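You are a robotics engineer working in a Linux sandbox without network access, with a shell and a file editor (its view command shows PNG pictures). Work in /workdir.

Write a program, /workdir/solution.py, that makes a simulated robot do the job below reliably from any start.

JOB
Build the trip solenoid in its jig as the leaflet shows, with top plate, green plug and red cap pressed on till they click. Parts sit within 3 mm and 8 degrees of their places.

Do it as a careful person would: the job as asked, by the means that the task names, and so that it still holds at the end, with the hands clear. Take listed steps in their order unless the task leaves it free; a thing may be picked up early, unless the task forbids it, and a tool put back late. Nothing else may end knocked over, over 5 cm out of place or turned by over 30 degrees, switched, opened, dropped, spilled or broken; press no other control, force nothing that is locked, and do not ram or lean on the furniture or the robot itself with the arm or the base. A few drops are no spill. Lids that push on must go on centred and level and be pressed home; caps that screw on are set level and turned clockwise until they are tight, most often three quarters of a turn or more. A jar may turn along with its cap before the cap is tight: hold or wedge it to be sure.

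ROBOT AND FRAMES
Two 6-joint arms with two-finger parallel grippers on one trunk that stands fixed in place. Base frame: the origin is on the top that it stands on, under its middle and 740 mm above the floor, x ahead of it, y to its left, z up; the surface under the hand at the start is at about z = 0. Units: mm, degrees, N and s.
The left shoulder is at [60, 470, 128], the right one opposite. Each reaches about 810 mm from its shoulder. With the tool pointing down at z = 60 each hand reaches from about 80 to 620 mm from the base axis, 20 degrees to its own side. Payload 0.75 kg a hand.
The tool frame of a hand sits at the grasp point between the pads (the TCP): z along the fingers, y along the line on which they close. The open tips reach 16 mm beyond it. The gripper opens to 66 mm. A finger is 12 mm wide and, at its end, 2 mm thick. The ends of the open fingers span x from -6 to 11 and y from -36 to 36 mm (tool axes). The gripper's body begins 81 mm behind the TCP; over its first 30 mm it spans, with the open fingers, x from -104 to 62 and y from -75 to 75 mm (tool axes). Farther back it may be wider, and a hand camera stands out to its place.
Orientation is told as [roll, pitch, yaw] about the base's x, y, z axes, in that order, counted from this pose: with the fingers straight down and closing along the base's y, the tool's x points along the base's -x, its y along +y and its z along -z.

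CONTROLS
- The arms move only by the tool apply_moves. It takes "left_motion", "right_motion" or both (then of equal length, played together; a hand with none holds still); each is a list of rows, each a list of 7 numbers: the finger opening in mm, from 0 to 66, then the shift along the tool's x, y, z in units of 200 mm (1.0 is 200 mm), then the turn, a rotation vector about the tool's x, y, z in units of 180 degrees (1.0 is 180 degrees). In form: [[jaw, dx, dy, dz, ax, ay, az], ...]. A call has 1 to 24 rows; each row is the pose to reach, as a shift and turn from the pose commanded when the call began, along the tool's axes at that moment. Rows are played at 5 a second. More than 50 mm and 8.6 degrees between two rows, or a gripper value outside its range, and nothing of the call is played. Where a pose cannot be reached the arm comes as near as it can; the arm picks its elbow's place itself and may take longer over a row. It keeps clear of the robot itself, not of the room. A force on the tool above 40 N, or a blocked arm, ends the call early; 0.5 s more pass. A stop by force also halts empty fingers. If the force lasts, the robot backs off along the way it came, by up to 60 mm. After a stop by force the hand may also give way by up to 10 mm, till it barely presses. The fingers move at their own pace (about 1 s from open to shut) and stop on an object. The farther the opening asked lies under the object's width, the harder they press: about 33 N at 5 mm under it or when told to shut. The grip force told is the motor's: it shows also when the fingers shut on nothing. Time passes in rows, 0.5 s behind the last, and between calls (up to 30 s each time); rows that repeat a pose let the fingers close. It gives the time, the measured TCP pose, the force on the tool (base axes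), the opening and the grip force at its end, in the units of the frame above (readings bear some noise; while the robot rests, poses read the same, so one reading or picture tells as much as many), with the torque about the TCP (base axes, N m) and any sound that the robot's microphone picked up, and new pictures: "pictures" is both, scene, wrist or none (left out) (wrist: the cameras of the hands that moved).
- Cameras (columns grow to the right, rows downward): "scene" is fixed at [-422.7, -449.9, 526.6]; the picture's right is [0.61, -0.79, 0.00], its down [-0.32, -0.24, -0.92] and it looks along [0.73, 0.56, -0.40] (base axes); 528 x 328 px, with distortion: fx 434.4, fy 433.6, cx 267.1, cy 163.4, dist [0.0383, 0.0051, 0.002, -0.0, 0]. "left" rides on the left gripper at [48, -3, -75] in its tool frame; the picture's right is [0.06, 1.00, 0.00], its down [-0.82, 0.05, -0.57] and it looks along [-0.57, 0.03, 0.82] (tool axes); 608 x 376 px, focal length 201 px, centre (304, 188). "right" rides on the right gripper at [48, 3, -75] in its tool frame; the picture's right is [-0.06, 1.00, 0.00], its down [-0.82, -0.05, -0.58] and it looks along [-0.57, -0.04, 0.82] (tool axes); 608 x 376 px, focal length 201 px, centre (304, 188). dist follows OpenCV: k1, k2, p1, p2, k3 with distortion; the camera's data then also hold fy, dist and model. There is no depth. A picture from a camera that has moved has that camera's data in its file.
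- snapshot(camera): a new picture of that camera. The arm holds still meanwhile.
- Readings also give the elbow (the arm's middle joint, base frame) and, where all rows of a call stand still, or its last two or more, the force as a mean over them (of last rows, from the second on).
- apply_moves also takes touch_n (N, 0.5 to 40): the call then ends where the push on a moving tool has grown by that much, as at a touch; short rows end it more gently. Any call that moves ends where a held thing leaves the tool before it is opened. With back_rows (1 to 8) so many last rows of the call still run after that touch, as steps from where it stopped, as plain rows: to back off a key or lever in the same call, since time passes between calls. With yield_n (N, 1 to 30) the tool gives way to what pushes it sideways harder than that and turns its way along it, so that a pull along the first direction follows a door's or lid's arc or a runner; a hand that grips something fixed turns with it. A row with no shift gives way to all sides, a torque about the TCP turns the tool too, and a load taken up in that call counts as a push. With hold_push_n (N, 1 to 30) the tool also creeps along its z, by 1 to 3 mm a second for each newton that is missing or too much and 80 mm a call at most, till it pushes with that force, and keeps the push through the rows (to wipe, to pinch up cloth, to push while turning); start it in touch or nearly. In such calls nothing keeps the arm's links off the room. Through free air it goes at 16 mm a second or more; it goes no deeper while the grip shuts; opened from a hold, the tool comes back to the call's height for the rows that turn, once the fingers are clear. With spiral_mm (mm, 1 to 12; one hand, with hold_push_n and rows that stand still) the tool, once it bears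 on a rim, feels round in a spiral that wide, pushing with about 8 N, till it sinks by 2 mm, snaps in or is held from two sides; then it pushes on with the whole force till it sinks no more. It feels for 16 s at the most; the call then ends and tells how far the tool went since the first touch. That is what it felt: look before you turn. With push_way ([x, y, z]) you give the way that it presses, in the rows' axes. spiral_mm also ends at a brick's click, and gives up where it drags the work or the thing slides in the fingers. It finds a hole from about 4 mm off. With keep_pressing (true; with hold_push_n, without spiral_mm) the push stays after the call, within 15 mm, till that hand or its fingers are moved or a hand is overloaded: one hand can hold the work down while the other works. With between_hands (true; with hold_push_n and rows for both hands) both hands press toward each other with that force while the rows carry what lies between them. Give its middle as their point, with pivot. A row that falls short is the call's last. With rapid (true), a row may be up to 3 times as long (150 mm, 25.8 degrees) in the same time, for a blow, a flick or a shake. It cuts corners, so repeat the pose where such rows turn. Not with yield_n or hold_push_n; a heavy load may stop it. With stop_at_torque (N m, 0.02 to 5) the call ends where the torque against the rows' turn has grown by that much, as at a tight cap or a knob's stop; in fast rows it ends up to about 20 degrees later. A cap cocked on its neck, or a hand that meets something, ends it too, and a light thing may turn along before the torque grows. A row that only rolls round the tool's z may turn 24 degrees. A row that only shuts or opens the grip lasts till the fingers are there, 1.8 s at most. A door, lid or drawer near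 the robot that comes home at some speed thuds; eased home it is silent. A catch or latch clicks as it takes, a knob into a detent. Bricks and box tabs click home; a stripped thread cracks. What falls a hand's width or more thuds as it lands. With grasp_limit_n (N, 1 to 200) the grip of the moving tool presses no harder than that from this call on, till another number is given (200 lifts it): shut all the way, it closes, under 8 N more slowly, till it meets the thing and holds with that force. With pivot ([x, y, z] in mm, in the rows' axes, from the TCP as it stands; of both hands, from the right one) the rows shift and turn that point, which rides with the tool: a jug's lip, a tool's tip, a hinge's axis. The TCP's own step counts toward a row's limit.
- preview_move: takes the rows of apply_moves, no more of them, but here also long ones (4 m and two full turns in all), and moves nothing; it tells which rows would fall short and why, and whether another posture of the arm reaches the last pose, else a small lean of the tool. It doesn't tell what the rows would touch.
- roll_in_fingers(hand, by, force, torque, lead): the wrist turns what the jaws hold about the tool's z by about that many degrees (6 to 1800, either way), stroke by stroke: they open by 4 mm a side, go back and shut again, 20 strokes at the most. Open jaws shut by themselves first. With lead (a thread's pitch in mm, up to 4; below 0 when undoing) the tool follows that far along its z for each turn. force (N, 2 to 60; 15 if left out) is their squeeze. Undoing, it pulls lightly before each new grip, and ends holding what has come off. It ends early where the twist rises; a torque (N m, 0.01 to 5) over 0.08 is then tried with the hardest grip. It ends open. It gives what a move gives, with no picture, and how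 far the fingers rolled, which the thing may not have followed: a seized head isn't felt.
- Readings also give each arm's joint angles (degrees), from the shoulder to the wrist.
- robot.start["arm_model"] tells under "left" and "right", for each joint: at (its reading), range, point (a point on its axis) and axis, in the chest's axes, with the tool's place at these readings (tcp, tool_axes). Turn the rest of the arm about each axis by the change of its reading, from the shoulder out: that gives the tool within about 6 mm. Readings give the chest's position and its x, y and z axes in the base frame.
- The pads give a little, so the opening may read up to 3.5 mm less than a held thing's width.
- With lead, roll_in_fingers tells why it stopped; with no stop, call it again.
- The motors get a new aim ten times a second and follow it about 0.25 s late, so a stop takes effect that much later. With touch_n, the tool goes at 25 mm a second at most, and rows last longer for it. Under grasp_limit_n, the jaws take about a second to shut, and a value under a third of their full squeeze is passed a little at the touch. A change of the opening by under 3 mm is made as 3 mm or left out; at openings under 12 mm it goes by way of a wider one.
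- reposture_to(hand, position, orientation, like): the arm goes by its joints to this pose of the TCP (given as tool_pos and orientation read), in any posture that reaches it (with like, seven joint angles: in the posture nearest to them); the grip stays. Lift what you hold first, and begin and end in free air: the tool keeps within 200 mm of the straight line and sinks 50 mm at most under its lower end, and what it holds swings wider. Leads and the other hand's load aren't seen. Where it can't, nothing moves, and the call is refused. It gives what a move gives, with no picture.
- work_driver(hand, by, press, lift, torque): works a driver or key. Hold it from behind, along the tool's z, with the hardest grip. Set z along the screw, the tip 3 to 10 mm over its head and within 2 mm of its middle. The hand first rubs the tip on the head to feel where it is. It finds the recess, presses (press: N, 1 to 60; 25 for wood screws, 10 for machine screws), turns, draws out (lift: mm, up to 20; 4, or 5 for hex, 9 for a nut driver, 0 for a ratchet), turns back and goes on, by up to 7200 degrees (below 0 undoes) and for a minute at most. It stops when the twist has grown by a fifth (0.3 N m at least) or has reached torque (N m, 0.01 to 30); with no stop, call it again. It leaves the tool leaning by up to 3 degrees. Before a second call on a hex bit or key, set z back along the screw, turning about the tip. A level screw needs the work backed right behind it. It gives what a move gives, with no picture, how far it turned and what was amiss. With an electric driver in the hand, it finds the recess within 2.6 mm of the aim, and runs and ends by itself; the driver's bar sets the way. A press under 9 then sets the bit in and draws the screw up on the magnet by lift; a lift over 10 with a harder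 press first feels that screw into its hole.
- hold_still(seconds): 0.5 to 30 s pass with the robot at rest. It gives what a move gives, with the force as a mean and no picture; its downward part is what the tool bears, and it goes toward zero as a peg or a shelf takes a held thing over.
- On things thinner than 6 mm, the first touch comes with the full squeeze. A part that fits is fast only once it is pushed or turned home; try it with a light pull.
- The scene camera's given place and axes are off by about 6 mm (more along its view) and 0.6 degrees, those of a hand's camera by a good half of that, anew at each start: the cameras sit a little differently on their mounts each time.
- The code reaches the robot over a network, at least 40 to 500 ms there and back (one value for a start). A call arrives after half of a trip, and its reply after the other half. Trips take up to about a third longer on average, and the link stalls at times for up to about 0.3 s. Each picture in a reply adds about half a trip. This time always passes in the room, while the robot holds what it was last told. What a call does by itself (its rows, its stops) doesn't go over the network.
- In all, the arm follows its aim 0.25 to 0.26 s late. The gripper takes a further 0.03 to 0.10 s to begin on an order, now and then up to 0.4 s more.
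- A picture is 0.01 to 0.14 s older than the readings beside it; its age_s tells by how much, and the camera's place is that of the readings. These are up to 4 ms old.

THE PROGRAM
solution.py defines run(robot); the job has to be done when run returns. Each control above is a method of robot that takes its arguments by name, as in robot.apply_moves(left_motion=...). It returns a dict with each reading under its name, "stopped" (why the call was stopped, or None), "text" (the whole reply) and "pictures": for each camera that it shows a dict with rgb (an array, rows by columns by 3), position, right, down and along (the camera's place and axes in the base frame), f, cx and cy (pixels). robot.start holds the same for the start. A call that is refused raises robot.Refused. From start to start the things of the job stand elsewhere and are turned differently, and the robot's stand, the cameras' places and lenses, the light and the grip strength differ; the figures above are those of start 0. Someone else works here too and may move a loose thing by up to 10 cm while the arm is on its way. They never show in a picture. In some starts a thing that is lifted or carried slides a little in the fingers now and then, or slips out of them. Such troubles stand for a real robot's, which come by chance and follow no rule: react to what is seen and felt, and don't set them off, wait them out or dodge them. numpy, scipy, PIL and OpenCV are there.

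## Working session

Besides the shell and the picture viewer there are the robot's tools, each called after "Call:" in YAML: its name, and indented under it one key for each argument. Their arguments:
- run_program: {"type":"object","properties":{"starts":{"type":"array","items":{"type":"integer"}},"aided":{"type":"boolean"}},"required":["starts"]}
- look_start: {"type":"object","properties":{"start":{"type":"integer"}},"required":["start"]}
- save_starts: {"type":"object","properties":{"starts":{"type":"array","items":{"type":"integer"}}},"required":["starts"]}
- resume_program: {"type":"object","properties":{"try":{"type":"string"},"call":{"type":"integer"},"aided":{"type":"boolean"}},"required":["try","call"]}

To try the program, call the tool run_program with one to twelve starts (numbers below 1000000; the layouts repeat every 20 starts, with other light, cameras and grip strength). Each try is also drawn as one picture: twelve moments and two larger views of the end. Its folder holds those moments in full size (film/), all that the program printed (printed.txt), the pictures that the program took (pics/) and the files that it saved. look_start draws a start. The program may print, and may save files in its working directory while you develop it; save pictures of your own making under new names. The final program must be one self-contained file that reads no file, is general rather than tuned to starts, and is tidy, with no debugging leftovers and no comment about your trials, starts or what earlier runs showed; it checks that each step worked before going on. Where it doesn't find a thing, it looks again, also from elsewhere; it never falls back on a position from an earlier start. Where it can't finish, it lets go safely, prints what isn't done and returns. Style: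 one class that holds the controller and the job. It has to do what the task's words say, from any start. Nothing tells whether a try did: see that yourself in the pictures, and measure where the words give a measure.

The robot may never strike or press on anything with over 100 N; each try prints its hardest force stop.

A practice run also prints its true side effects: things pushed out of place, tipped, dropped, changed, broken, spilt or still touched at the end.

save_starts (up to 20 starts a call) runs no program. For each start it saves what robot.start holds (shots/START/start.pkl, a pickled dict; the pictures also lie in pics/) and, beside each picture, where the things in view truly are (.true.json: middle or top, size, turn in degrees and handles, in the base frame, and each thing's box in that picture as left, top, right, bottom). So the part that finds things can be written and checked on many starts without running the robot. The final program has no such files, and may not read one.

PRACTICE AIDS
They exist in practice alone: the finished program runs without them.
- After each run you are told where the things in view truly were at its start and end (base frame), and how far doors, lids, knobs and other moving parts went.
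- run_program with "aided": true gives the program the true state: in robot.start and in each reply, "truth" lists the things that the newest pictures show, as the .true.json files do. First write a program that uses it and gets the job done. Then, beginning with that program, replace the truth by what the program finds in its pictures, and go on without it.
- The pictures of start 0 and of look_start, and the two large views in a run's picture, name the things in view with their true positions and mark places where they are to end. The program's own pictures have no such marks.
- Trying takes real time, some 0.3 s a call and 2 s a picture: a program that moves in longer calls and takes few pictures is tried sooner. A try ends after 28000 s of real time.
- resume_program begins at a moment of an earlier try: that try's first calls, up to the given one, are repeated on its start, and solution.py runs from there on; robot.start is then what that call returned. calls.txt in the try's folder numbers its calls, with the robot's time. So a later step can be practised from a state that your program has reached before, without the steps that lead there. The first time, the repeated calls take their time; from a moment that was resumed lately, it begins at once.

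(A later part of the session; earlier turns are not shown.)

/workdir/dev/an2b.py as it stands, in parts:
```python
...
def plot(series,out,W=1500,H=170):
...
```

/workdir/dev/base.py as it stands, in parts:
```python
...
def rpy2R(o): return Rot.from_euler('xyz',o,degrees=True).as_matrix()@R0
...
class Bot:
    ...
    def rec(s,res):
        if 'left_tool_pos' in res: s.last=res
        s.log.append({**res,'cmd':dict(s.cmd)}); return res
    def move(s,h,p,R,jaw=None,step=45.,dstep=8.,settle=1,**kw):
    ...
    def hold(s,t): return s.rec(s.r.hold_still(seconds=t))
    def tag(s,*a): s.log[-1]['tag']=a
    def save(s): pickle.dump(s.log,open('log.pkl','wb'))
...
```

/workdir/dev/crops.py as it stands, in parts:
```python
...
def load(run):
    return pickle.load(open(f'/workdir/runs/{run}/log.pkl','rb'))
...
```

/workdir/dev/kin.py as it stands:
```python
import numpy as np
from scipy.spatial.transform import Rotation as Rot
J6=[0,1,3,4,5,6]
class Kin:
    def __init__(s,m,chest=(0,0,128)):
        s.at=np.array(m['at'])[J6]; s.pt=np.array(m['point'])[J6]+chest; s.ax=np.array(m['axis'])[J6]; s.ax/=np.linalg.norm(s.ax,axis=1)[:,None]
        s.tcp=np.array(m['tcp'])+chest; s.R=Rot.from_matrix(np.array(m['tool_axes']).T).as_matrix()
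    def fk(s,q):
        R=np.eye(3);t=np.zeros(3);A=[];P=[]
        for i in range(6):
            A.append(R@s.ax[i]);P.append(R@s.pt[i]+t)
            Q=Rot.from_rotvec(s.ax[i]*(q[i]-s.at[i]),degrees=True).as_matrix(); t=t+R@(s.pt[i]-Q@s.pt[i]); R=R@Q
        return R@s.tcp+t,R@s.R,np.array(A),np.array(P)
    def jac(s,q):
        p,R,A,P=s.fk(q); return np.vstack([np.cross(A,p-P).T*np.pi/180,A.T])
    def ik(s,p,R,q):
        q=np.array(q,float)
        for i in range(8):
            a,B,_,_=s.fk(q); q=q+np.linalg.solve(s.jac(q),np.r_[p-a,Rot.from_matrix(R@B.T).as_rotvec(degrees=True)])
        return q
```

```bash
cd /workdir
cat > dev/an5.py <<'E'
import sys; sys.path.insert(0,'dev')
from crops import *; from base import *; from kin import *
np.set_printoptions(precision=3,suppress=True,linewidth=200)
for run in('006_start8','006_start15','006_start6'):
  log=load(run)
  for h in('left','right'):
    K=Kin(log[0]['arm_model'][h]); E=[];T=[];D=[];tg=[];prev=None
    for r in log:
        q0=np.array(r[h+'_joint angles'])[J6] if h+'_joint angles' in r else None
        if r.get('tag',[0])[0]!=h or r['tag'][1] not in('settle','step','rand','jig'): continue
        q=K.ik(np.array(r[h+'_tool_pos']),rpy2R(r[h+'_orientation']),q0); qc=K.ik(*r['cmd'][h],q0)
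        J=K.jac(q); J[:3]*=180/np.pi/1000
        E.append(qc-q);T.append(J.T@np.r_[r[h+'_wrist_force'],r[h+'_moment']]); D.append(q-prev if prev is not None else q*0); prev=q; tg.append(r['tag'][1]=='jig')
    E,T,D,tg=map(np.array,(E,T,D,tg)); print(run,h)
    for j in range(6):
        a=np.polyfit(E[~tg,j],T[~tg,j],1); e=(T[:,j]-np.polyval(a,E[:,j]))/a[0]
        up=D[:,j]>.15;dn=D[:,j]<-.15
        print(' j%d k %.2f e0 %.2f res %.2f/%.2f | up e %.2f sd %.2f T %.2f  dn e %.2f sd %.2f T %.2f | big up %.2f sd %.2f dn %.2f sd %.2f'%(j+1,a[0],-a[1]/a[0],e[~tg].std(),e[tg].std(),E[up&~tg,j].mean(),E[up&~tg,j].std(),T[up&~tg,j].mean(),E[dn&~tg,j].mean(),E[dn&~tg,j].std(),T[dn&~tg,j].mean(),E[up&tg,j].mean(),E[up&tg,j].std(),E[dn&tg,j].mean(),E[dn&tg,j].std()))
E
python3 dev/an5.py 2>/dev/null
```

```text
006_start8 left
 j1 k -1.37 e0 -0.03 res 0.19/0.37 | up e 0.14 sd 0.04 T -0.25  dn e -0.20 sd 0.08 T 0.39 | big up 0.03 sd 0.11 dn -0.26 sd 0.09
 j2 k 0.96 e0 -1.06 res 1.44/0.75 | up e 0.29 sd 0.27 T 1.81  dn e -1.74 sd 0.27 T -0.49 | big up 0.55 sd 0.13 dn -1.48 sd 0.40
 j3 k -5.49 e0 0.25 res 0.37/0.56 | up e 0.58 sd 0.32 T -3.44  dn e -0.17 sd 0.31 T 3.71 | big up 0.22 sd 0.44 dn -0.52 sd 0.33
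 j4 k 0.03 e0 0.14 res 3.83/4.58 | up e 0.35 sd 0.11 T 0.04  dn e 0.09 sd 0.10 T 0.01 | big up 0.31 sd 0.11 dn 0.23 sd 0.11
 j5 k 4.10 e0 -0.19 res 0.46/0.62 | up e 0.01 sd 0.24 T 1.80  dn e -0.42 sd 0.23 T -2.41 | big up 0.23 sd 0.27 dn -0.14 sd 0.25
 j6 k -0.08 e0 -0.04 res 0.28/0.34 | up e 0.11 sd 0.12 T -0.03  dn e -0.19 sd 0.13 T 0.02 | big up 0.04 sd 0.21 dn -0.18 sd 0.07
006_start8 right
 j1 k -0.84 e0 -0.11 res 0.30/0.56 | up e 0.04 sd 0.06 T -0.21  dn e -0.24 sd 0.07 T 0.08 | big up 0.04 sd 0.11 dn -0.16 sd 0.10
 j2 k 0.87 e0 -1.48 res 1.67/1.50 | up e 0.33 sd 0.09 T 1.89  dn e -1.56 sd 0.91 T -0.24 | big up 0.64 sd 0.21 dn -1.65 sd 0.24
 j3 k -4.94 e0 0.12 res 0.41/0.66 | up e 0.71 sd 0.29 T -3.83  dn e -0.30 sd 0.32 T 3.24 | big up 0.21 sd 0.33 dn -0.47 sd 0.42
 j4 k -0.17 e0 0.11 res 0.65/0.99 | up e 0.37 sd 0.13 T -0.04  dn e 0.09 sd 0.14 T 0.02 | big up 0.38 sd 0.14 dn 0.09 sd 0.12
 j5 k 3.41 e0 0.07 res 0.57/0.84 | up e 0.14 sd 0.24 T 2.02  dn e -0.45 sd 0.25 T -2.82 | big up 0.23 sd 0.27 dn -0.15 sd 0.27
 j6 k -0.08 e0 -0.07 res 0.28/0.35 | up e 0.11 sd 0.18 T -0.03  dn e -0.25 sd 0.15 T 0.02 | big up 0.21 sd 0.17 dn -0.22 sd 0.23
006_start15 left
 j1 k -1.06 e0 -0.03 res 0.25/0.59 | up e 0.04 sd 0.06 T -0.15  dn e -0.15 sd 0.07 T 0.17 | big up -0.02 sd 0.16 dn -0.19 sd 0.14
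 j2 k 0.61 e0 -1.04 res 2.23/0.73 | up e 0.47 sd 0.48 T 1.23  dn e -1.23 sd 0.86 T -0.30 | big up 0.48 sd 0.52 dn -1.82 sd 0.41
 j3 k -3.55 e0 0.02 res 0.63/1.03 | up e 0.45 sd 0.49 T -3.14  dn e -0.28 sd 0.50 T 2.98 | big up 0.68 sd 0.44 dn -0.01 sd 1.16
 j4 k -0.17 e0 0.32 res 0.65/0.82 | up e 0.36 sd 0.12 T 0.00  dn e 0.07 sd 0.12 T -0.01 | big up 0.33 sd 0.13 dn 0.21 sd 0.10
 j5 k 2.12 e0 0.04 res 0.91/1.32 | up e 0.07 sd 0.32 T 1.67  dn e -0.25 sd 0.39 T -2.13 | big up -0.16 sd 0.68 dn -0.44 sd 0.24
 j6 k -0.09 e0 -0.02 res 0.30/0.38 | up e 0.17 sd 0.13 T -0.03  dn e -0.29 sd 0.14 T 0.02 | big up 0.09 sd 0.26 dn -0.24 sd 0.17
006_start15 right
 j1 k -1.00 e0 -0.09 res 0.29/0.48 | up e 0.12 sd 0.09 T -0.28  dn e -0.21 sd 0.11 T 0.30 | big up 0.14 sd 0.11 dn -0.20 sd 0.12
 j2 k 0.63 e0 -1.76 res 2.19/1.87 | up e 0.13 sd 0.14 T 1.52  dn e -2.10 sd 0.57 T -0.51 | big up 0.14 sd 0.27 dn -1.98 sd 0.31
 j3 k -5.62 e0 0.46 res 0.37/0.72 | up e 0.86 sd 0.30 T -3.66  dn e 0.15 sd 0.28 T 3.08 | big up 0.36 sd 0.28 dn 0.15 sd 0.54
 j4 k -0.26 e0 0.48 res 0.51/0.60 | up e 0.52 sd 0.18 T -0.01  dn e 0.30 sd 0.14 T 0.02 | big up 0.52 sd 0.12 dn 0.23 sd 0.16
 j5 k 4.99 e0 -0.36 res 0.32/0.57 | up e -0.20 sd 0.19 T 1.84  dn e -0.68 sd 0.22 T -2.49 | big up -0.02 sd 0.30 dn -0.37 sd 0.23
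 j6 k -0.08 e0 -0.06 res 0.34/0.31 | up e 0.06 sd 0.18 T -0.01  dn e -0.21 sd 0.15 T 0.03 | big up 0.12 sd 0.18 dn -0.24 sd 0.17
006_start6 left
 j1 k -1.00 e0 -0.08 res 0.25/0.53 | up e 0.05 sd 0.06 T -0.18  dn e -0.17 sd 0.06 T 0.08 | big up 0.01 sd 0.08 dn -0.10 sd 0.14
 j2 k 0.59 e0 -0.63 res 1.99/0.69 | up e 0.70 sd 0.15 T 0.84  dn e -0.64 sd 1.09 T 0.64 | big up 0.70 sd 0.19 dn -1.30 sd 0.29
 j3 k -5.51 e0 -0.10 res 0.25/0.37 | up e 0.29 sd 0.34 T -2.72  dn e -0.48 sd 0.27 T 3.04 | big up 0.35 sd 0.25 dn -0.48 sd 0.29
 j4 k -0.13 e0 0.07 res 0.90/1.33 | up e 0.30 sd 0.10 T -0.03  dn e -0.01 sd 0.13 T -0.03 | big up 0.25 sd 0.11 dn 0.14 sd 0.10
 j5 k 3.68 e0 0.02 res 0.36/0.53 | up e 0.16 sd 0.17 T 0.90  dn e -0.25 sd 0.25 T -1.83 | big up 0.19 sd 0.23 dn -0.34 sd 0.23
 j6 k -0.06 e0 -0.15 res 0.41/0.51 | up e 0.03 sd 0.18 T -0.02  dn e -0.30 sd 0.16 T 0.01 | big up 0.00 sd 0.17 dn -0.11 sd 0.25
006_start6 right
 j1 k -0.92 e0 -0.05 res 0.31/0.47 | up e 0.08 sd 0.07 T -0.11  dn e -0.25 sd 0.09 T 0.35 | big up 0.04 sd 0.08 dn -0.24 sd 0.10
 j2 k 1.07 e0 -1.53 res 1.63/1.47 | up e 0.00 sd 0.99 T 1.53  dn e -1.82 sd 0.98 T -0.48 | big up 0.34 sd 0.40 dn -2.20 sd 0.28
 j3 k -5.59 e0 0.31 res 0.42/0.60 | up e 0.75 sd 0.43 T -4.15  dn e -0.19 sd 0.36 T 4.23 | big up 0.60 sd 0.45 dn -0.14 sd 0.68
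 j4 k 0.08 e0 0.13 res 1.72/2.32 | up e 0.45 sd 0.12 T -0.01  dn e 0.18 sd 0.10 T 0.04 | big up 0.48 sd 0.18 dn 0.24 sd 0.14
 j5 k 5.67 e0 -0.23 res 0.41/0.53 | up e -0.08 sd 0.24 T 2.72  dn e -0.49 sd 0.29 T -3.27 | big up 0.05 sd 0.39 dn -0.37 sd 0.31
 j6 k -0.06 e0 -0.00 res 0.39/0.47 | up e 0.15 sd 0.14 T -0.01  dn e -0.22 sd 0.14 T 0.02 | big up 0.16 sd 0.16 dn -0.25 sd 0.17
```

```bash
cd /workdir; cat > dev/an5.py <<'E'
import sys; sys.path.insert(0,'dev')
from crops import *; from base import *; from kin import *; from an2b import plot
np.set_printoptions(precision=2,suppress=True,linewidth=200)
for run,h in(('006_start15','right'),('006_start8','left')):
    log=load(run)
    K=Kin(log[0]['arm_model'][h]); E=[];T=[];W=[];Q=[]
    for r in log:
        q0=np.array(r[h+'_joint angles'])[J6] if h+'_joint angles' in r else None
        if r.get('tag',[0])[0]!=h or r['tag'][1] not in('settle','step','rand'): continue
        q=K.ik(np.array(r[h+'_tool_pos']),rpy2R(r[h+'_orientation']),q0); qc=K.ik(*r['cmd'][h],q0)
        J=K.jac(q); J[:3]*=180/np.pi/1000; w=np.r_[r[h+'_wrist_force'],r[h+'_moment']]
        E.append(qc-q);T.append(J.T@w);Q.append(q)
    E,T,Q=map(np.array,(E,T,Q)); A=np.c_[E,np.ones(len(E))]; X=np.linalg.lstsq(A,T,rcond=None)[0]; print(X.T,(T-A@X).std(0))
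plot([(f'e{j+1}',[E[:,j]]) for j in(1,2,4)]+[(f'T{j+1}',[T[:,j]]) for j in(1,2,4)],'pics/m.png',H=120)
E
python3 dev/an5.py
```

```text
[[-1.33 -0.09 -0.27 -0.26 -0.08  0.49  0.04]
 [-0.2  -0.24 -2.17  2.23  1.21 -0.06  0.74]
 [-1.19  1.6  -2.92  3.77  1.91  0.28  2.33]
 [-0.58 -0.04 -0.14 -0.3  -0.06  0.19  0.11]
 [-0.92  1.63 -1.63  2.07  0.72  0.26  1.77]
 [-0.01 -0.01 -0.01 -0.01  0.   -0.07 -0.  ]] [0.26 0.93 1.62 0.1  0.98 0.02]
[[-1.66  0.08  0.08  0.31  0.14  0.37 -0.01]
 [-0.13 -0.01 -4.57 -0.91 -3.09  0.55  0.95]
 [-0.03  1.97 -7.23 -2.39 -5.64  0.87  2.37]
 [-0.54  0.03  0.01 -0.06  0.08  0.07  0.03]
 [ 0.08  1.83 -4.18 -1.63 -3.69  0.43  1.63]
 [-0.01 -0.01 -0.01 -0.03 -0.01 -0.07 -0.  ]] [0.25 0.73 1.26 0.1  0.75 0.02]
```

View /workdir/pics/m.png

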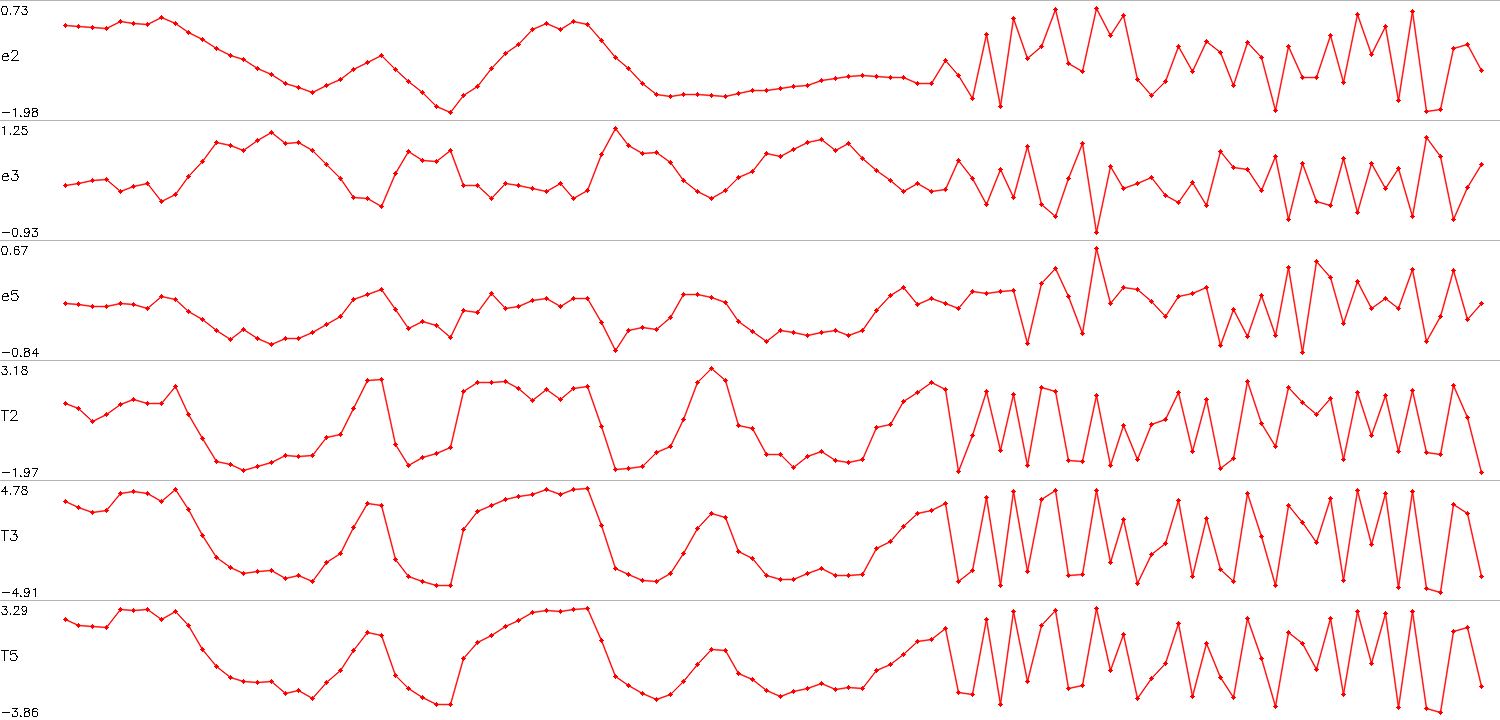

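```bash
cd /workdir; cat > dev/e3.py <<'E'
def run(robot):
    b=Bot(robot); h='left'; K=Kin(robot.start['arm_model'][h])
    b.move('right',[250,-330,230],rpy2R([0,0,0]))
    b.move(h,[200,30,120],rpy2R([0,0,-90]),jaw=0,settle=3)
    q=K.ik(*b.cmd[h],np.array(b.last[h+'_joint angles'])[J6])
    def goq(q,tag,**kw):
        p,R,_,_=K.fk(q); r=b.move(h,p,R,settle=kw.pop('settle',0),**kw); b.tag(h,tag); b.log[-1]['qc']=q.copy(); return r
    for j,st,n in((0,.04,14),(4,.05,16),(3,.05,14),(2,.1,16),(1,.15,16)):
        for d in[1]*n+[-1]*(n+6):
            q[j]+=d*st; goq(q,'j%d'%j)
        q[j]+=6*st
    b.move(h,[200,30,30],rpy2R([0,0,-90]),settle=2)
    q=K.ik(*b.cmd[h],np.array(b.last[h+'_joint angles'])[J6])
    for i in range(24):
        q[1]+=.3; r=goq(q,'down',settle=2)
        print(i,r['left_tool_pos'],r['left_orientation'],r['left_wrist_force'],r['left_moment'],r['stopped'])
        if r['stopped']: break
    for i in range(8):
        q[2]+=.4; r=goq(q,'down',settle=2)
        print(i,r['left_tool_pos'],r['left_orientation'],r['left_wrist_force'],r['left_moment'],r['stopped'])
        if r['stopped']: break
    b.move(h,[200,30,60],rpy2R([0,0,-90]),settle=2)
    r=b.move(h,[200,30,-10],rpy2R([0,0,-90]),step=5,touch_n=4); print(r['text']); b.tag(h,'touch')
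    r=b.hold(1); print(r['text'])
    r=robot.apply_moves(left_motion=[[0,0,0,0,0,0,0]]*10,hold_push_n=20); print(r['text'])
    r=b.hold(1); print(r['text'])
    r=robot.apply_moves(left_motion=[[0,0,0,-.2,0,0,0]]*3); print(r['text'])
    b.save()
E
cat dev/base.py dev/kin.py dev/e3.py > solution.py
```

```text
(no output)
```

Call:
run_program:
  starts: [0]

```text
start 0: the program ran to its end; ended at 197 s after 221 calls; force stops 1, the hardest at 44 N; side effects: none; picture: runs/007_start0/film.png
truly, at the start (base frame, mm): iron core middle [272.0, 44.0, 16.0], turned -66.0 degrees; return spring middle [360.0, -120.0, 8.0], turned -20.0 degrees; solenoid coil middle [215.0, 229.0, 24.0], turned 73.0 degrees; solenoid plunger middle [143.0, -105.0, 24.0], turned 98.0 degrees; top plate middle [342.0, -270.0, 8.0], turned 27.0 degrees; terminal plug middle [338.0, -73.0, 7.0], turned -34.0 degrees; striker cap middle [209.0, -145.0, 9.0], turned 147.0 degrees; solenoid yoke middle [342.0, 50.0, 41.0], turned -90.0 degrees; leaflet middle [604.0, 113.0, 133.0], turned -105.0 degrees
truly, at the end (base frame, mm): iron core middle [272.0, 44.0, 16.0], turned -66.0 degrees; return spring middle [360.0, -120.0, 8.0], turned -20.0 degrees; solenoid coil middle [215.0, 229.0, 24.0], turned 73.0 degrees; solenoid plunger middle [143.0, -105.0, 24.0], turned 98.0 degrees; top plate middle [342.0, -270.0, 8.0], turned 27.0 degrees; terminal plug middle [338.0, -73.0, 7.0], turned -34.0 degrees; striker cap middle [209.0, -145.0, 9.0], turned 147.0 degrees; solenoid yoke middle [342.0, 50.0, 41.0], turned -90.0 degrees; leaflet middle [604.0, 113.0, 133.0], turned -105.0 degrees
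ops so far: 1, the hardest at 44 N
t: 193.9
left_tool_pos: [204.7, 16.6, 36.5]
left_orientation: [2.2, -5.2, -90.2]
left_wrist_force: [0.4, -3.6, 4.2]
left_mean force: [1.22, -3.3, 3.87]
left_moment: [0.26, 0.14, -0.01]
left_width: 0.0
left_grasp_force: 0.1
left_joint angles: [72.5, 26.7, 0.0, 89.8, -0.7, 57.9, -17.3]
left_elbow: [115.9, 290.9, 369.0]
right_tool_pos: [248.6, -330.8, 230.1]
right_orientation: [0.3, -0.3, 0.2]
right_wrist_force: [-0.1, -0.6, -0.3]
right_mean force: [-0.17, 0.06, -0.08]
right_moment: [0.01, 0.0, 0.03]
right_width: 66.0
right_grasp_force: 0.0
right_joint angles: [36.4, -23.9, 0.0, 113.3, 0.1, 90.2, 36.2]
right_elbow: [6.0, -509.9, 426.0]
left joints allow a turn about the tool's z of: [150.0, -190.0]
chest position: [-0.1, -0.0, 128.1]
chest axes: [[1.0, 0.0, 0.0], [0.0, 1.0, 0.0], [0.0, 0.0, 1.0]]
stops so far: 1, the hardest at 44 N
t: 195.5
left_tool_pos: [204.7, 16.8, 35.3]
left_orientation: [2.2, -5.1, -90.2]
left_wrist_force: [0.8, -1.2, 3.9]
left_mean force: [0.68, -1.7, 3.79]
left_moment: [0.2, 0.09, 0.06]
left_width: 0.0
left_grasp_force: 0.1
left_joint angles: [72.5, 26.8, 0.0, 89.9, -0.7, 57.8, -17.3]
left_elbow: [117.2, 290.0, 369.1]
right_tool_pos: [248.6, -330.8, 230.1]
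right_orientation: [0.3, -0.3, 0.2]
right_wrist_force: [-0.1, -0.3, 0.0]
right_mean force: [0.04, 0.22, -0.18]
right_moment: [-0.02, -0.02, -0.02]
right_width: 66.0
right_grasp_force: 0.0
right_joint angles: [36.4, -23.9, 0.0, 113.3, 0.1, 90.2, 36.2]
right_elbow: [6.0, -509.9, 426.0]
chest position: [-0.1, -0.0, 128.1]
chest axes: [[1.0, 0.0, 0.0], [0.0, 1.0, 0.0], [0.0, 0.0, 1.0]]
stops so far: 1, the hardest at 44 N
t: 196.7
left_tool_pos: [202.5, 25.5, 54.7]
left_orientation: [1.5, -2.9, -90.1]
left_wrist_force: [0.9, -0.3, -5.1]
left_mean force: [-0.05, 0.4, -5.86]
left_moment: [-0.28, -0.11, -0.01]
left_width: 0.0
left_grasp_force: 0.1
left_joint angles: [72.5, 25.0, 0.0, 88.6, -0.7, 63.2, -17.3]
left_elbow: [113.9, 297.1, 375.1]
right_tool_pos: [248.6, -330.8, 230.1]
right_orientation: [0.3, -0.3, 0.2]
right_wrist_force: [-1.0, 0.0, 0.6]
right_mean force: [0.01, -0.04, 0.12]
right_moment: [0.0, -0.01, -0.01]
right_width: 66.0
right_grasp_force: 0.1
right_joint angles: [36.4, -23.9, 0.0, 113.3, 0.1, 90.2, 36.2]
right_elbow: [6.0, -509.9, 426.0]
left joints allow a turn about the tool's z of: [150.0, -190.0]
chest position: [-0.1, -0.0, 128.1]
chest axes: [[1.0, 0.0, 0.0], [0.0, 1.0, 0.0], [0.0, 0.0, 1.0]]
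stops so far: 1, the hardest at 44 N
```

```bash
cd /workdir; head -32 runs/007_start0/printed.txt | cut -c1-170; grep -n -A8 "^t:" runs/007_start0/printed.txt | head -8; cat > dev/an6.py <<'E'
import sys; sys.path.insert(0,'dev')
from crops import *; from base import *; from kin import *; from an2b import plot
log=load('007_start0'); h='left'; K=Kin(log[0]['arm_model'][h]); S=[]
for j in(0,4,3,2,1):
    rs=[r for r in log if r.get('tag')==(h,'j%d'%j)]
    Q=np.array([K.ik(np.array(r[h+'_tool_pos']),rpy2R(r[h+'_orientation']),r['qc']) for r in rs]); C=np.array([r['qc'] for r in rs]); Q0=np.array([np.array(r[h+'_joint angles'])[J6] for r in rs])
    S.append((f'j{j+1}',[Q[:,j],C[:,j],Q0[:,j]]))
    S.append(('others',[Q[:,k]-Q[0,k] for k in(0,1,2,4) if k!=j]))
plot(S,'pics/m.png',H=110,W=1100)
E
python3 dev/an6.py
```

```text
0 [202.0, 28.1, 33.8] [0.6, -0.5, -90.1] [1.0, -2.8, 3.1] [0.27, 0.07, -0.02] None
1 [201.3, 29.1, 30.9] [0.5, -0.2, -90.1] [-0.3, 2.5, 2.2] [-0.09, -0.04, 0.05] None
2 [201.2, 29.9, 27.6] [0.4, 0.2, -90.1] [-0.2, 0.7, 3.3] [-0.03, 0.0, -0.03] None
3 [200.9, 30.7, 24.6] [0.2, 0.6, -90.1] [-2.1, 4.8, 1.8] [-0.3, -0.08, 0.05] None
4 [200.8, 30.9, 24.3] [0.2, 0.7, -90.1] [-0.3, -1.8, 4.0] [0.19, 0.03, 0.02] None
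5 [200.6, 31.8, 20.2] [0.1, 1.1, -90.1] [-2.1, 3.2, 0.8] [-0.17, -0.02, 0.0] None
6 [200.8, 32.9, 17.4] [0.0, 1.5, -90.1] [-1.3, 4.7, 1.8] [-0.25, -0.08, 0.02] None
7 [200.7, 33.0, 17.0] [0.0, 1.6, -90.1] [0.3, -2.9, 6.6] [0.19, 0.06, 0.03] None
8 [200.7, 33.0, 17.0] [0.0, 1.6, -90.1] [-2.0, 6.2, 6.4] [-0.29, -0.11, -0.02] None
9 [200.7, 33.0, 17.0] [0.0, 1.6, -90.1] [-0.1, 0.1, 11.3] [0.18, 0.07, 0.02] None
10 [200.7, 33.0, 17.0] [-0.1, 1.6, -90.1] [-3.0, 8.9, 12.0] [-0.22, -0.15, 0.0] None
11 [200.7, 32.9, 17.0] [0.0, 1.6, -90.1] [-2.5, 4.3, 15.9] [-0.12, 0.1, 0.0] None
12 [200.7, 32.9, 17.0] [0.0, 1.7, -90.1] [-2.5, 8.7, 18.1] [-0.27, 0.02, 0.02] None
13 [200.7, 32.9, 17.0] [0.0, 1.7, -90.1] [-3.9, 10.8, 17.3] [-0.3, -0.11, 0.0] None
14 [200.7, 32.9, 17.0] [0.0, 1.8, -90.1] [-2.9, 10.6, 20.7] [-0.25, -0.07, 0.01] None
15 [200.7, 32.9, 17.0] [-0.1, 1.8, -90.1] [-4.3, 14.6, 21.5] [-0.27, -0.12, -0.01] None
16 [200.7, 32.9, 17.0] [-0.1, 1.9, -90.1] [-1.9, 8.9, 27.4] [-0.12, -0.07, 0.01] None
17 [200.7, 32.9, 17.0] [-0.1, 1.9, -90.1] [-2.7, 7.3, 32.2] [0.06, 0.18, 0.04] None
18 [200.7, 32.8, 17.1] [-0.1, 1.9, -90.1] [-5.1, 16.7, 28.2] [-0.28, -0.01, 0.04] None
19 [200.7, 32.8, 17.1] [-0.1, 2.0, -90.1] [-5.5, 16.1, 30.0] [-0.25, -0.08, -0.02] None
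20 [200.7, 32.8, 17.1] [-0.1, 2.0, -90.1] [-4.1, 12.7, 37.4] [-0.11, -0.02, -0.02] None
21 [199.2, 33.0, 17.3] [-0.4, 2.2, -90.1] [-1.6, 4.7, -1.5] [-0.13, 0.02, 0.02] stopped in row 2 (left hand): the force on the tool passed its limit at 44 N (the readings
0 [199.6, 32.8, 17.1] [-0.4, 2.1, -90.0] [2.2, -9.9, 5.9] [0.3, 0.16, 0.04] None
1 [199.5, 32.8, 17.2] [-0.2, 2.0, -90.0] [0.9, -5.9, 2.1] [-0.09, 0.0, -0.03] None
2 [199.4, 32.9, 17.1] [-0.2, 1.8, -90.0] [2.2, -9.2, 4.1] [-0.17, -0.08, 0.01] None
3 [199.3, 33.7, 17.1] [-0.1, 1.6, -90.1] [1.8, -8.0, 4.8] [-0.51, -0.07, 0.04] None
4 [199.2, 34.1, 17.0] [-0.1, 1.6, -90.1] [4.6, -13.7, 5.1] [-0.47, -0.1, 0.06] None
5 [198.4, 35.7, 17.2] [-0.2, 1.8, -90.1] [2.5, -11.5, 6.6] [-0.5, -0.21, 0.0] None
6 [198.0, 37.1, 16.9] [-0.2, 1.8, -90.1] [5.5, -19.2, 10.6] [0.11, -0.02, 0.0] None
7 [197.7, 37.6, 16.9] [-0.2, 1.8, -90.1] [4.7, -15.6, 9.9] [-0.53, -0.04, 0.02] None
t: 189.7
left_tool_pos: [202.3, 24.3, 87.3]
31:t: 189.7
32-left_tool_pos: [202.3, 24.3, 87.3]
33-left_orientation: [1.6, -3.7, -90.1]
34-left_wrist_force: [0.4, 0.1, -0.6]
35-left_moment: [-0.26, 0.0, 0.01]
36-left_width: 0.0
37-left_grasp_force: 0.0
38-left_joint angles: [72.5, 22.5, 0.0, 86.1, -0.5, 67.4, -17.5]
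```

View /workdir/pics/m.png

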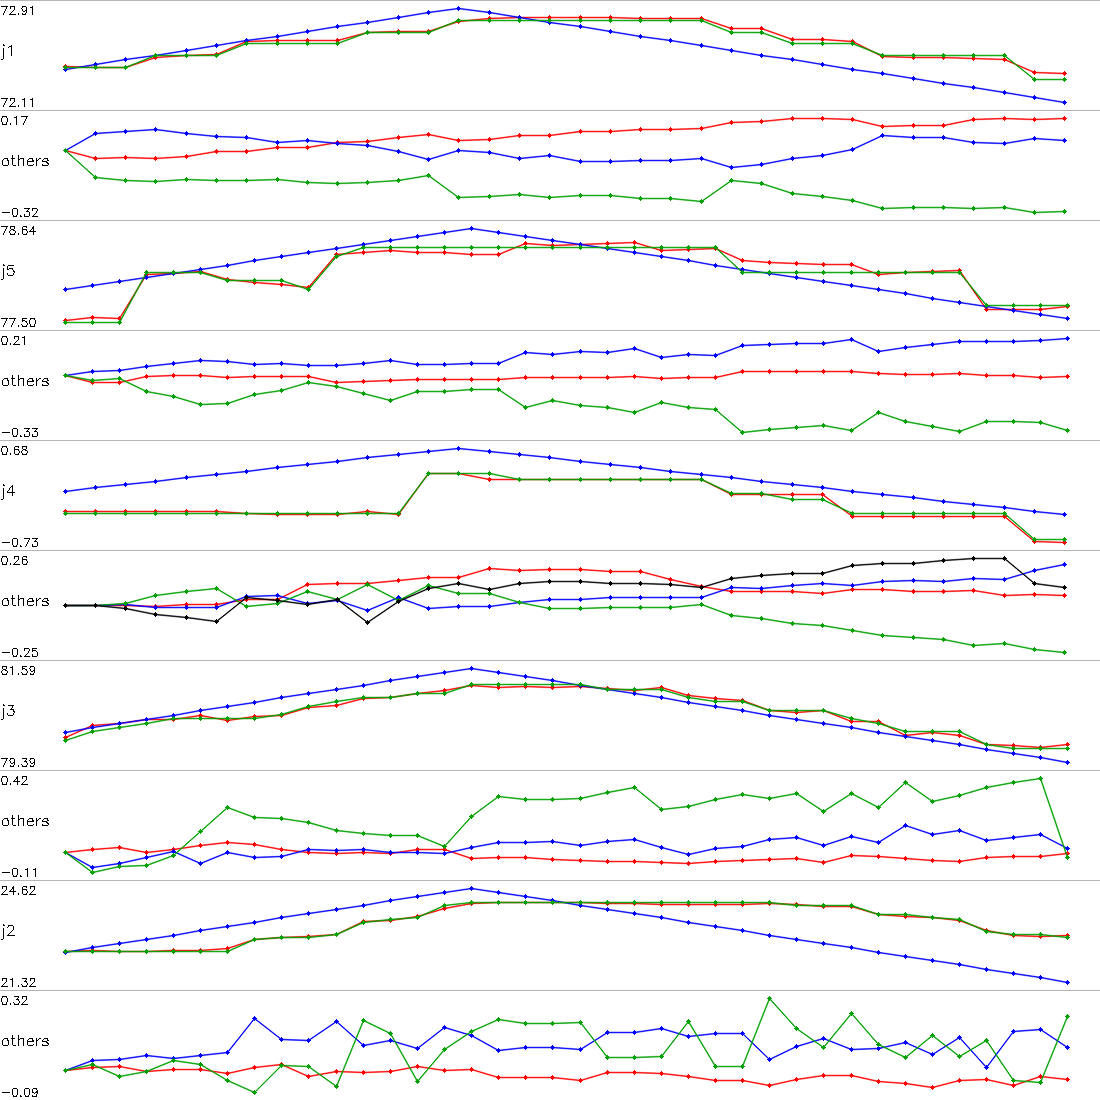

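```bash
cd /workdir
cat > dev/e3.py <<'E'
def run(robot):
    b=Bot(robot); h='left'; K=Kin(robot.start['arm_model'][h])
    b.move('right',[250,-330,230],rpy2R([0,0,0]))
    b.move(h,[200,30,120],rpy2R([0,0,-90]),jaw=0,settle=3)
    q=K.ik(*b.cmd[h],np.array(b.last[h+'_joint angles'])[J6]); q[1]-=.8
    def goq(qs,tag):
        p0,Rc=b.cmd[h]; rows=[]
        for q in qs:
            p,R,_,_=K.fk(q); rows.append([0.,*map(float,Rc.T@(p-p0)/200),*map(float,Rot.from_matrix(Rc.T@R).as_rotvec()/np.pi)])
        b.cmd[h]=(p,R); b.rec(robot.apply_moves(left_motion=rows)); b.tag(h,tag); b.log[-1]['qc']=q.copy()
    e=np.eye(6)
    for name,f in(('roll',lambda q:[q+1.5*e[5],q-1.5*e[5],q]),('sh',lambda q:[q-.5*e[1],q+.3*e[1],q]),('roll3',lambda q:[q+4*e[5],q])):
      for j,st,n in((0,.04,10),(4,.07,10),(3,.07,10)):
        for d in[1]*n+[-1]*(n+4):
            q[j]+=d*st; goq(f(q),name+'j%d'%j)
        q[j]+=4*st
    b.save()
E
cat dev/base.py dev/kin.py dev/e3.py > solution.py; cat > dev/an6.py <<'E'
import sys,glob; sys.path.insert(0,'dev')
from crops import *; from base import *; from kin import *; from an2b import plot
log=load(sorted(glob.glob('runs/*'))[-1][5:]); h='left'; K=Kin(log[0]['arm_model'][h]); S=[]
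for j in(0,4,3):
    rs=[r for r in log if r.get('tag',(0,''))[1].endswith('j%d'%j)]
    Q=np.array([K.ik(np.array(r[h+'_tool_pos']),rpy2R(r[h+'_orientation']),r['qc']) for r in rs]); C=np.array([r['qc'] for r in rs]); Q0=np.array([np.array(r[h+'_joint angles'])[J6] for r in rs])
    S.append((f'j{j+1}',[Q[:,j],C[:,j]]))
    S.append(('others',[Q[:,k]-Q[0,k] for k in(0,1,2,4) if k!=j]))
plot(S,'pics/m.png',H=140,W=1300)
E
```

```text
(no output)
```

Call:
run_program:
  starts: [0]

```text
start 0: the program ran to its end; ended at 250 s after 218 calls; force stops 0; side effects: none; picture: runs/008_start0/film.png
truly, at the start (base frame, mm): iron core middle [272.0, 44.0, 16.0], turned -66.0 degrees; return spring middle [360.0, -120.0, 8.0], turned -20.0 degrees; solenoid coil middle [215.0, 229.0, 24.0], turned 73.0 degrees; solenoid plunger middle [143.0, -105.0, 24.0], turned 98.0 degrees; top plate middle [342.0, -270.0, 8.0], turned 27.0 degrees; terminal plug middle [338.0, -73.0, 7.0], turned -34.0 degrees; striker cap middle [209.0, -145.0, 9.0], turned 147.0 degrees; solenoid yoke middle [342.0, 50.0, 41.0], turned -90.0 degrees; leaflet middle [604.0, 113.0, 133.0], turned -105.0 degrees
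truly, at the end (base frame, mm): iron core middle [272.0, 44.0, 16.0], turned -66.0 degrees; return spring middle [360.0, -120.0, 8.0], turned -20.0 degrees; solenoid coil middle [215.0, 229.0, 24.0], turned 73.0 degrees; solenoid plunger middle [143.0, -105.0, 24.0], turned 98.0 degrees; top plate middle [342.0, -270.0, 8.0], turned 27.0 degrees; terminal plug middle [338.0, -73.0, 7.0], turned -34.0 degrees; striker cap middle [209.0, -145.0, 9.0], turned 147.0 degrees; solenoid yoke middle [342.0, 50.0, 41.0], turned -90.0 degrees; leaflet middle [604.0, 113.0, 133.0], turned -105.0 degrees
```

```bash
cd /workdir; python3 dev/an6.py
```

```text
(no output)
```

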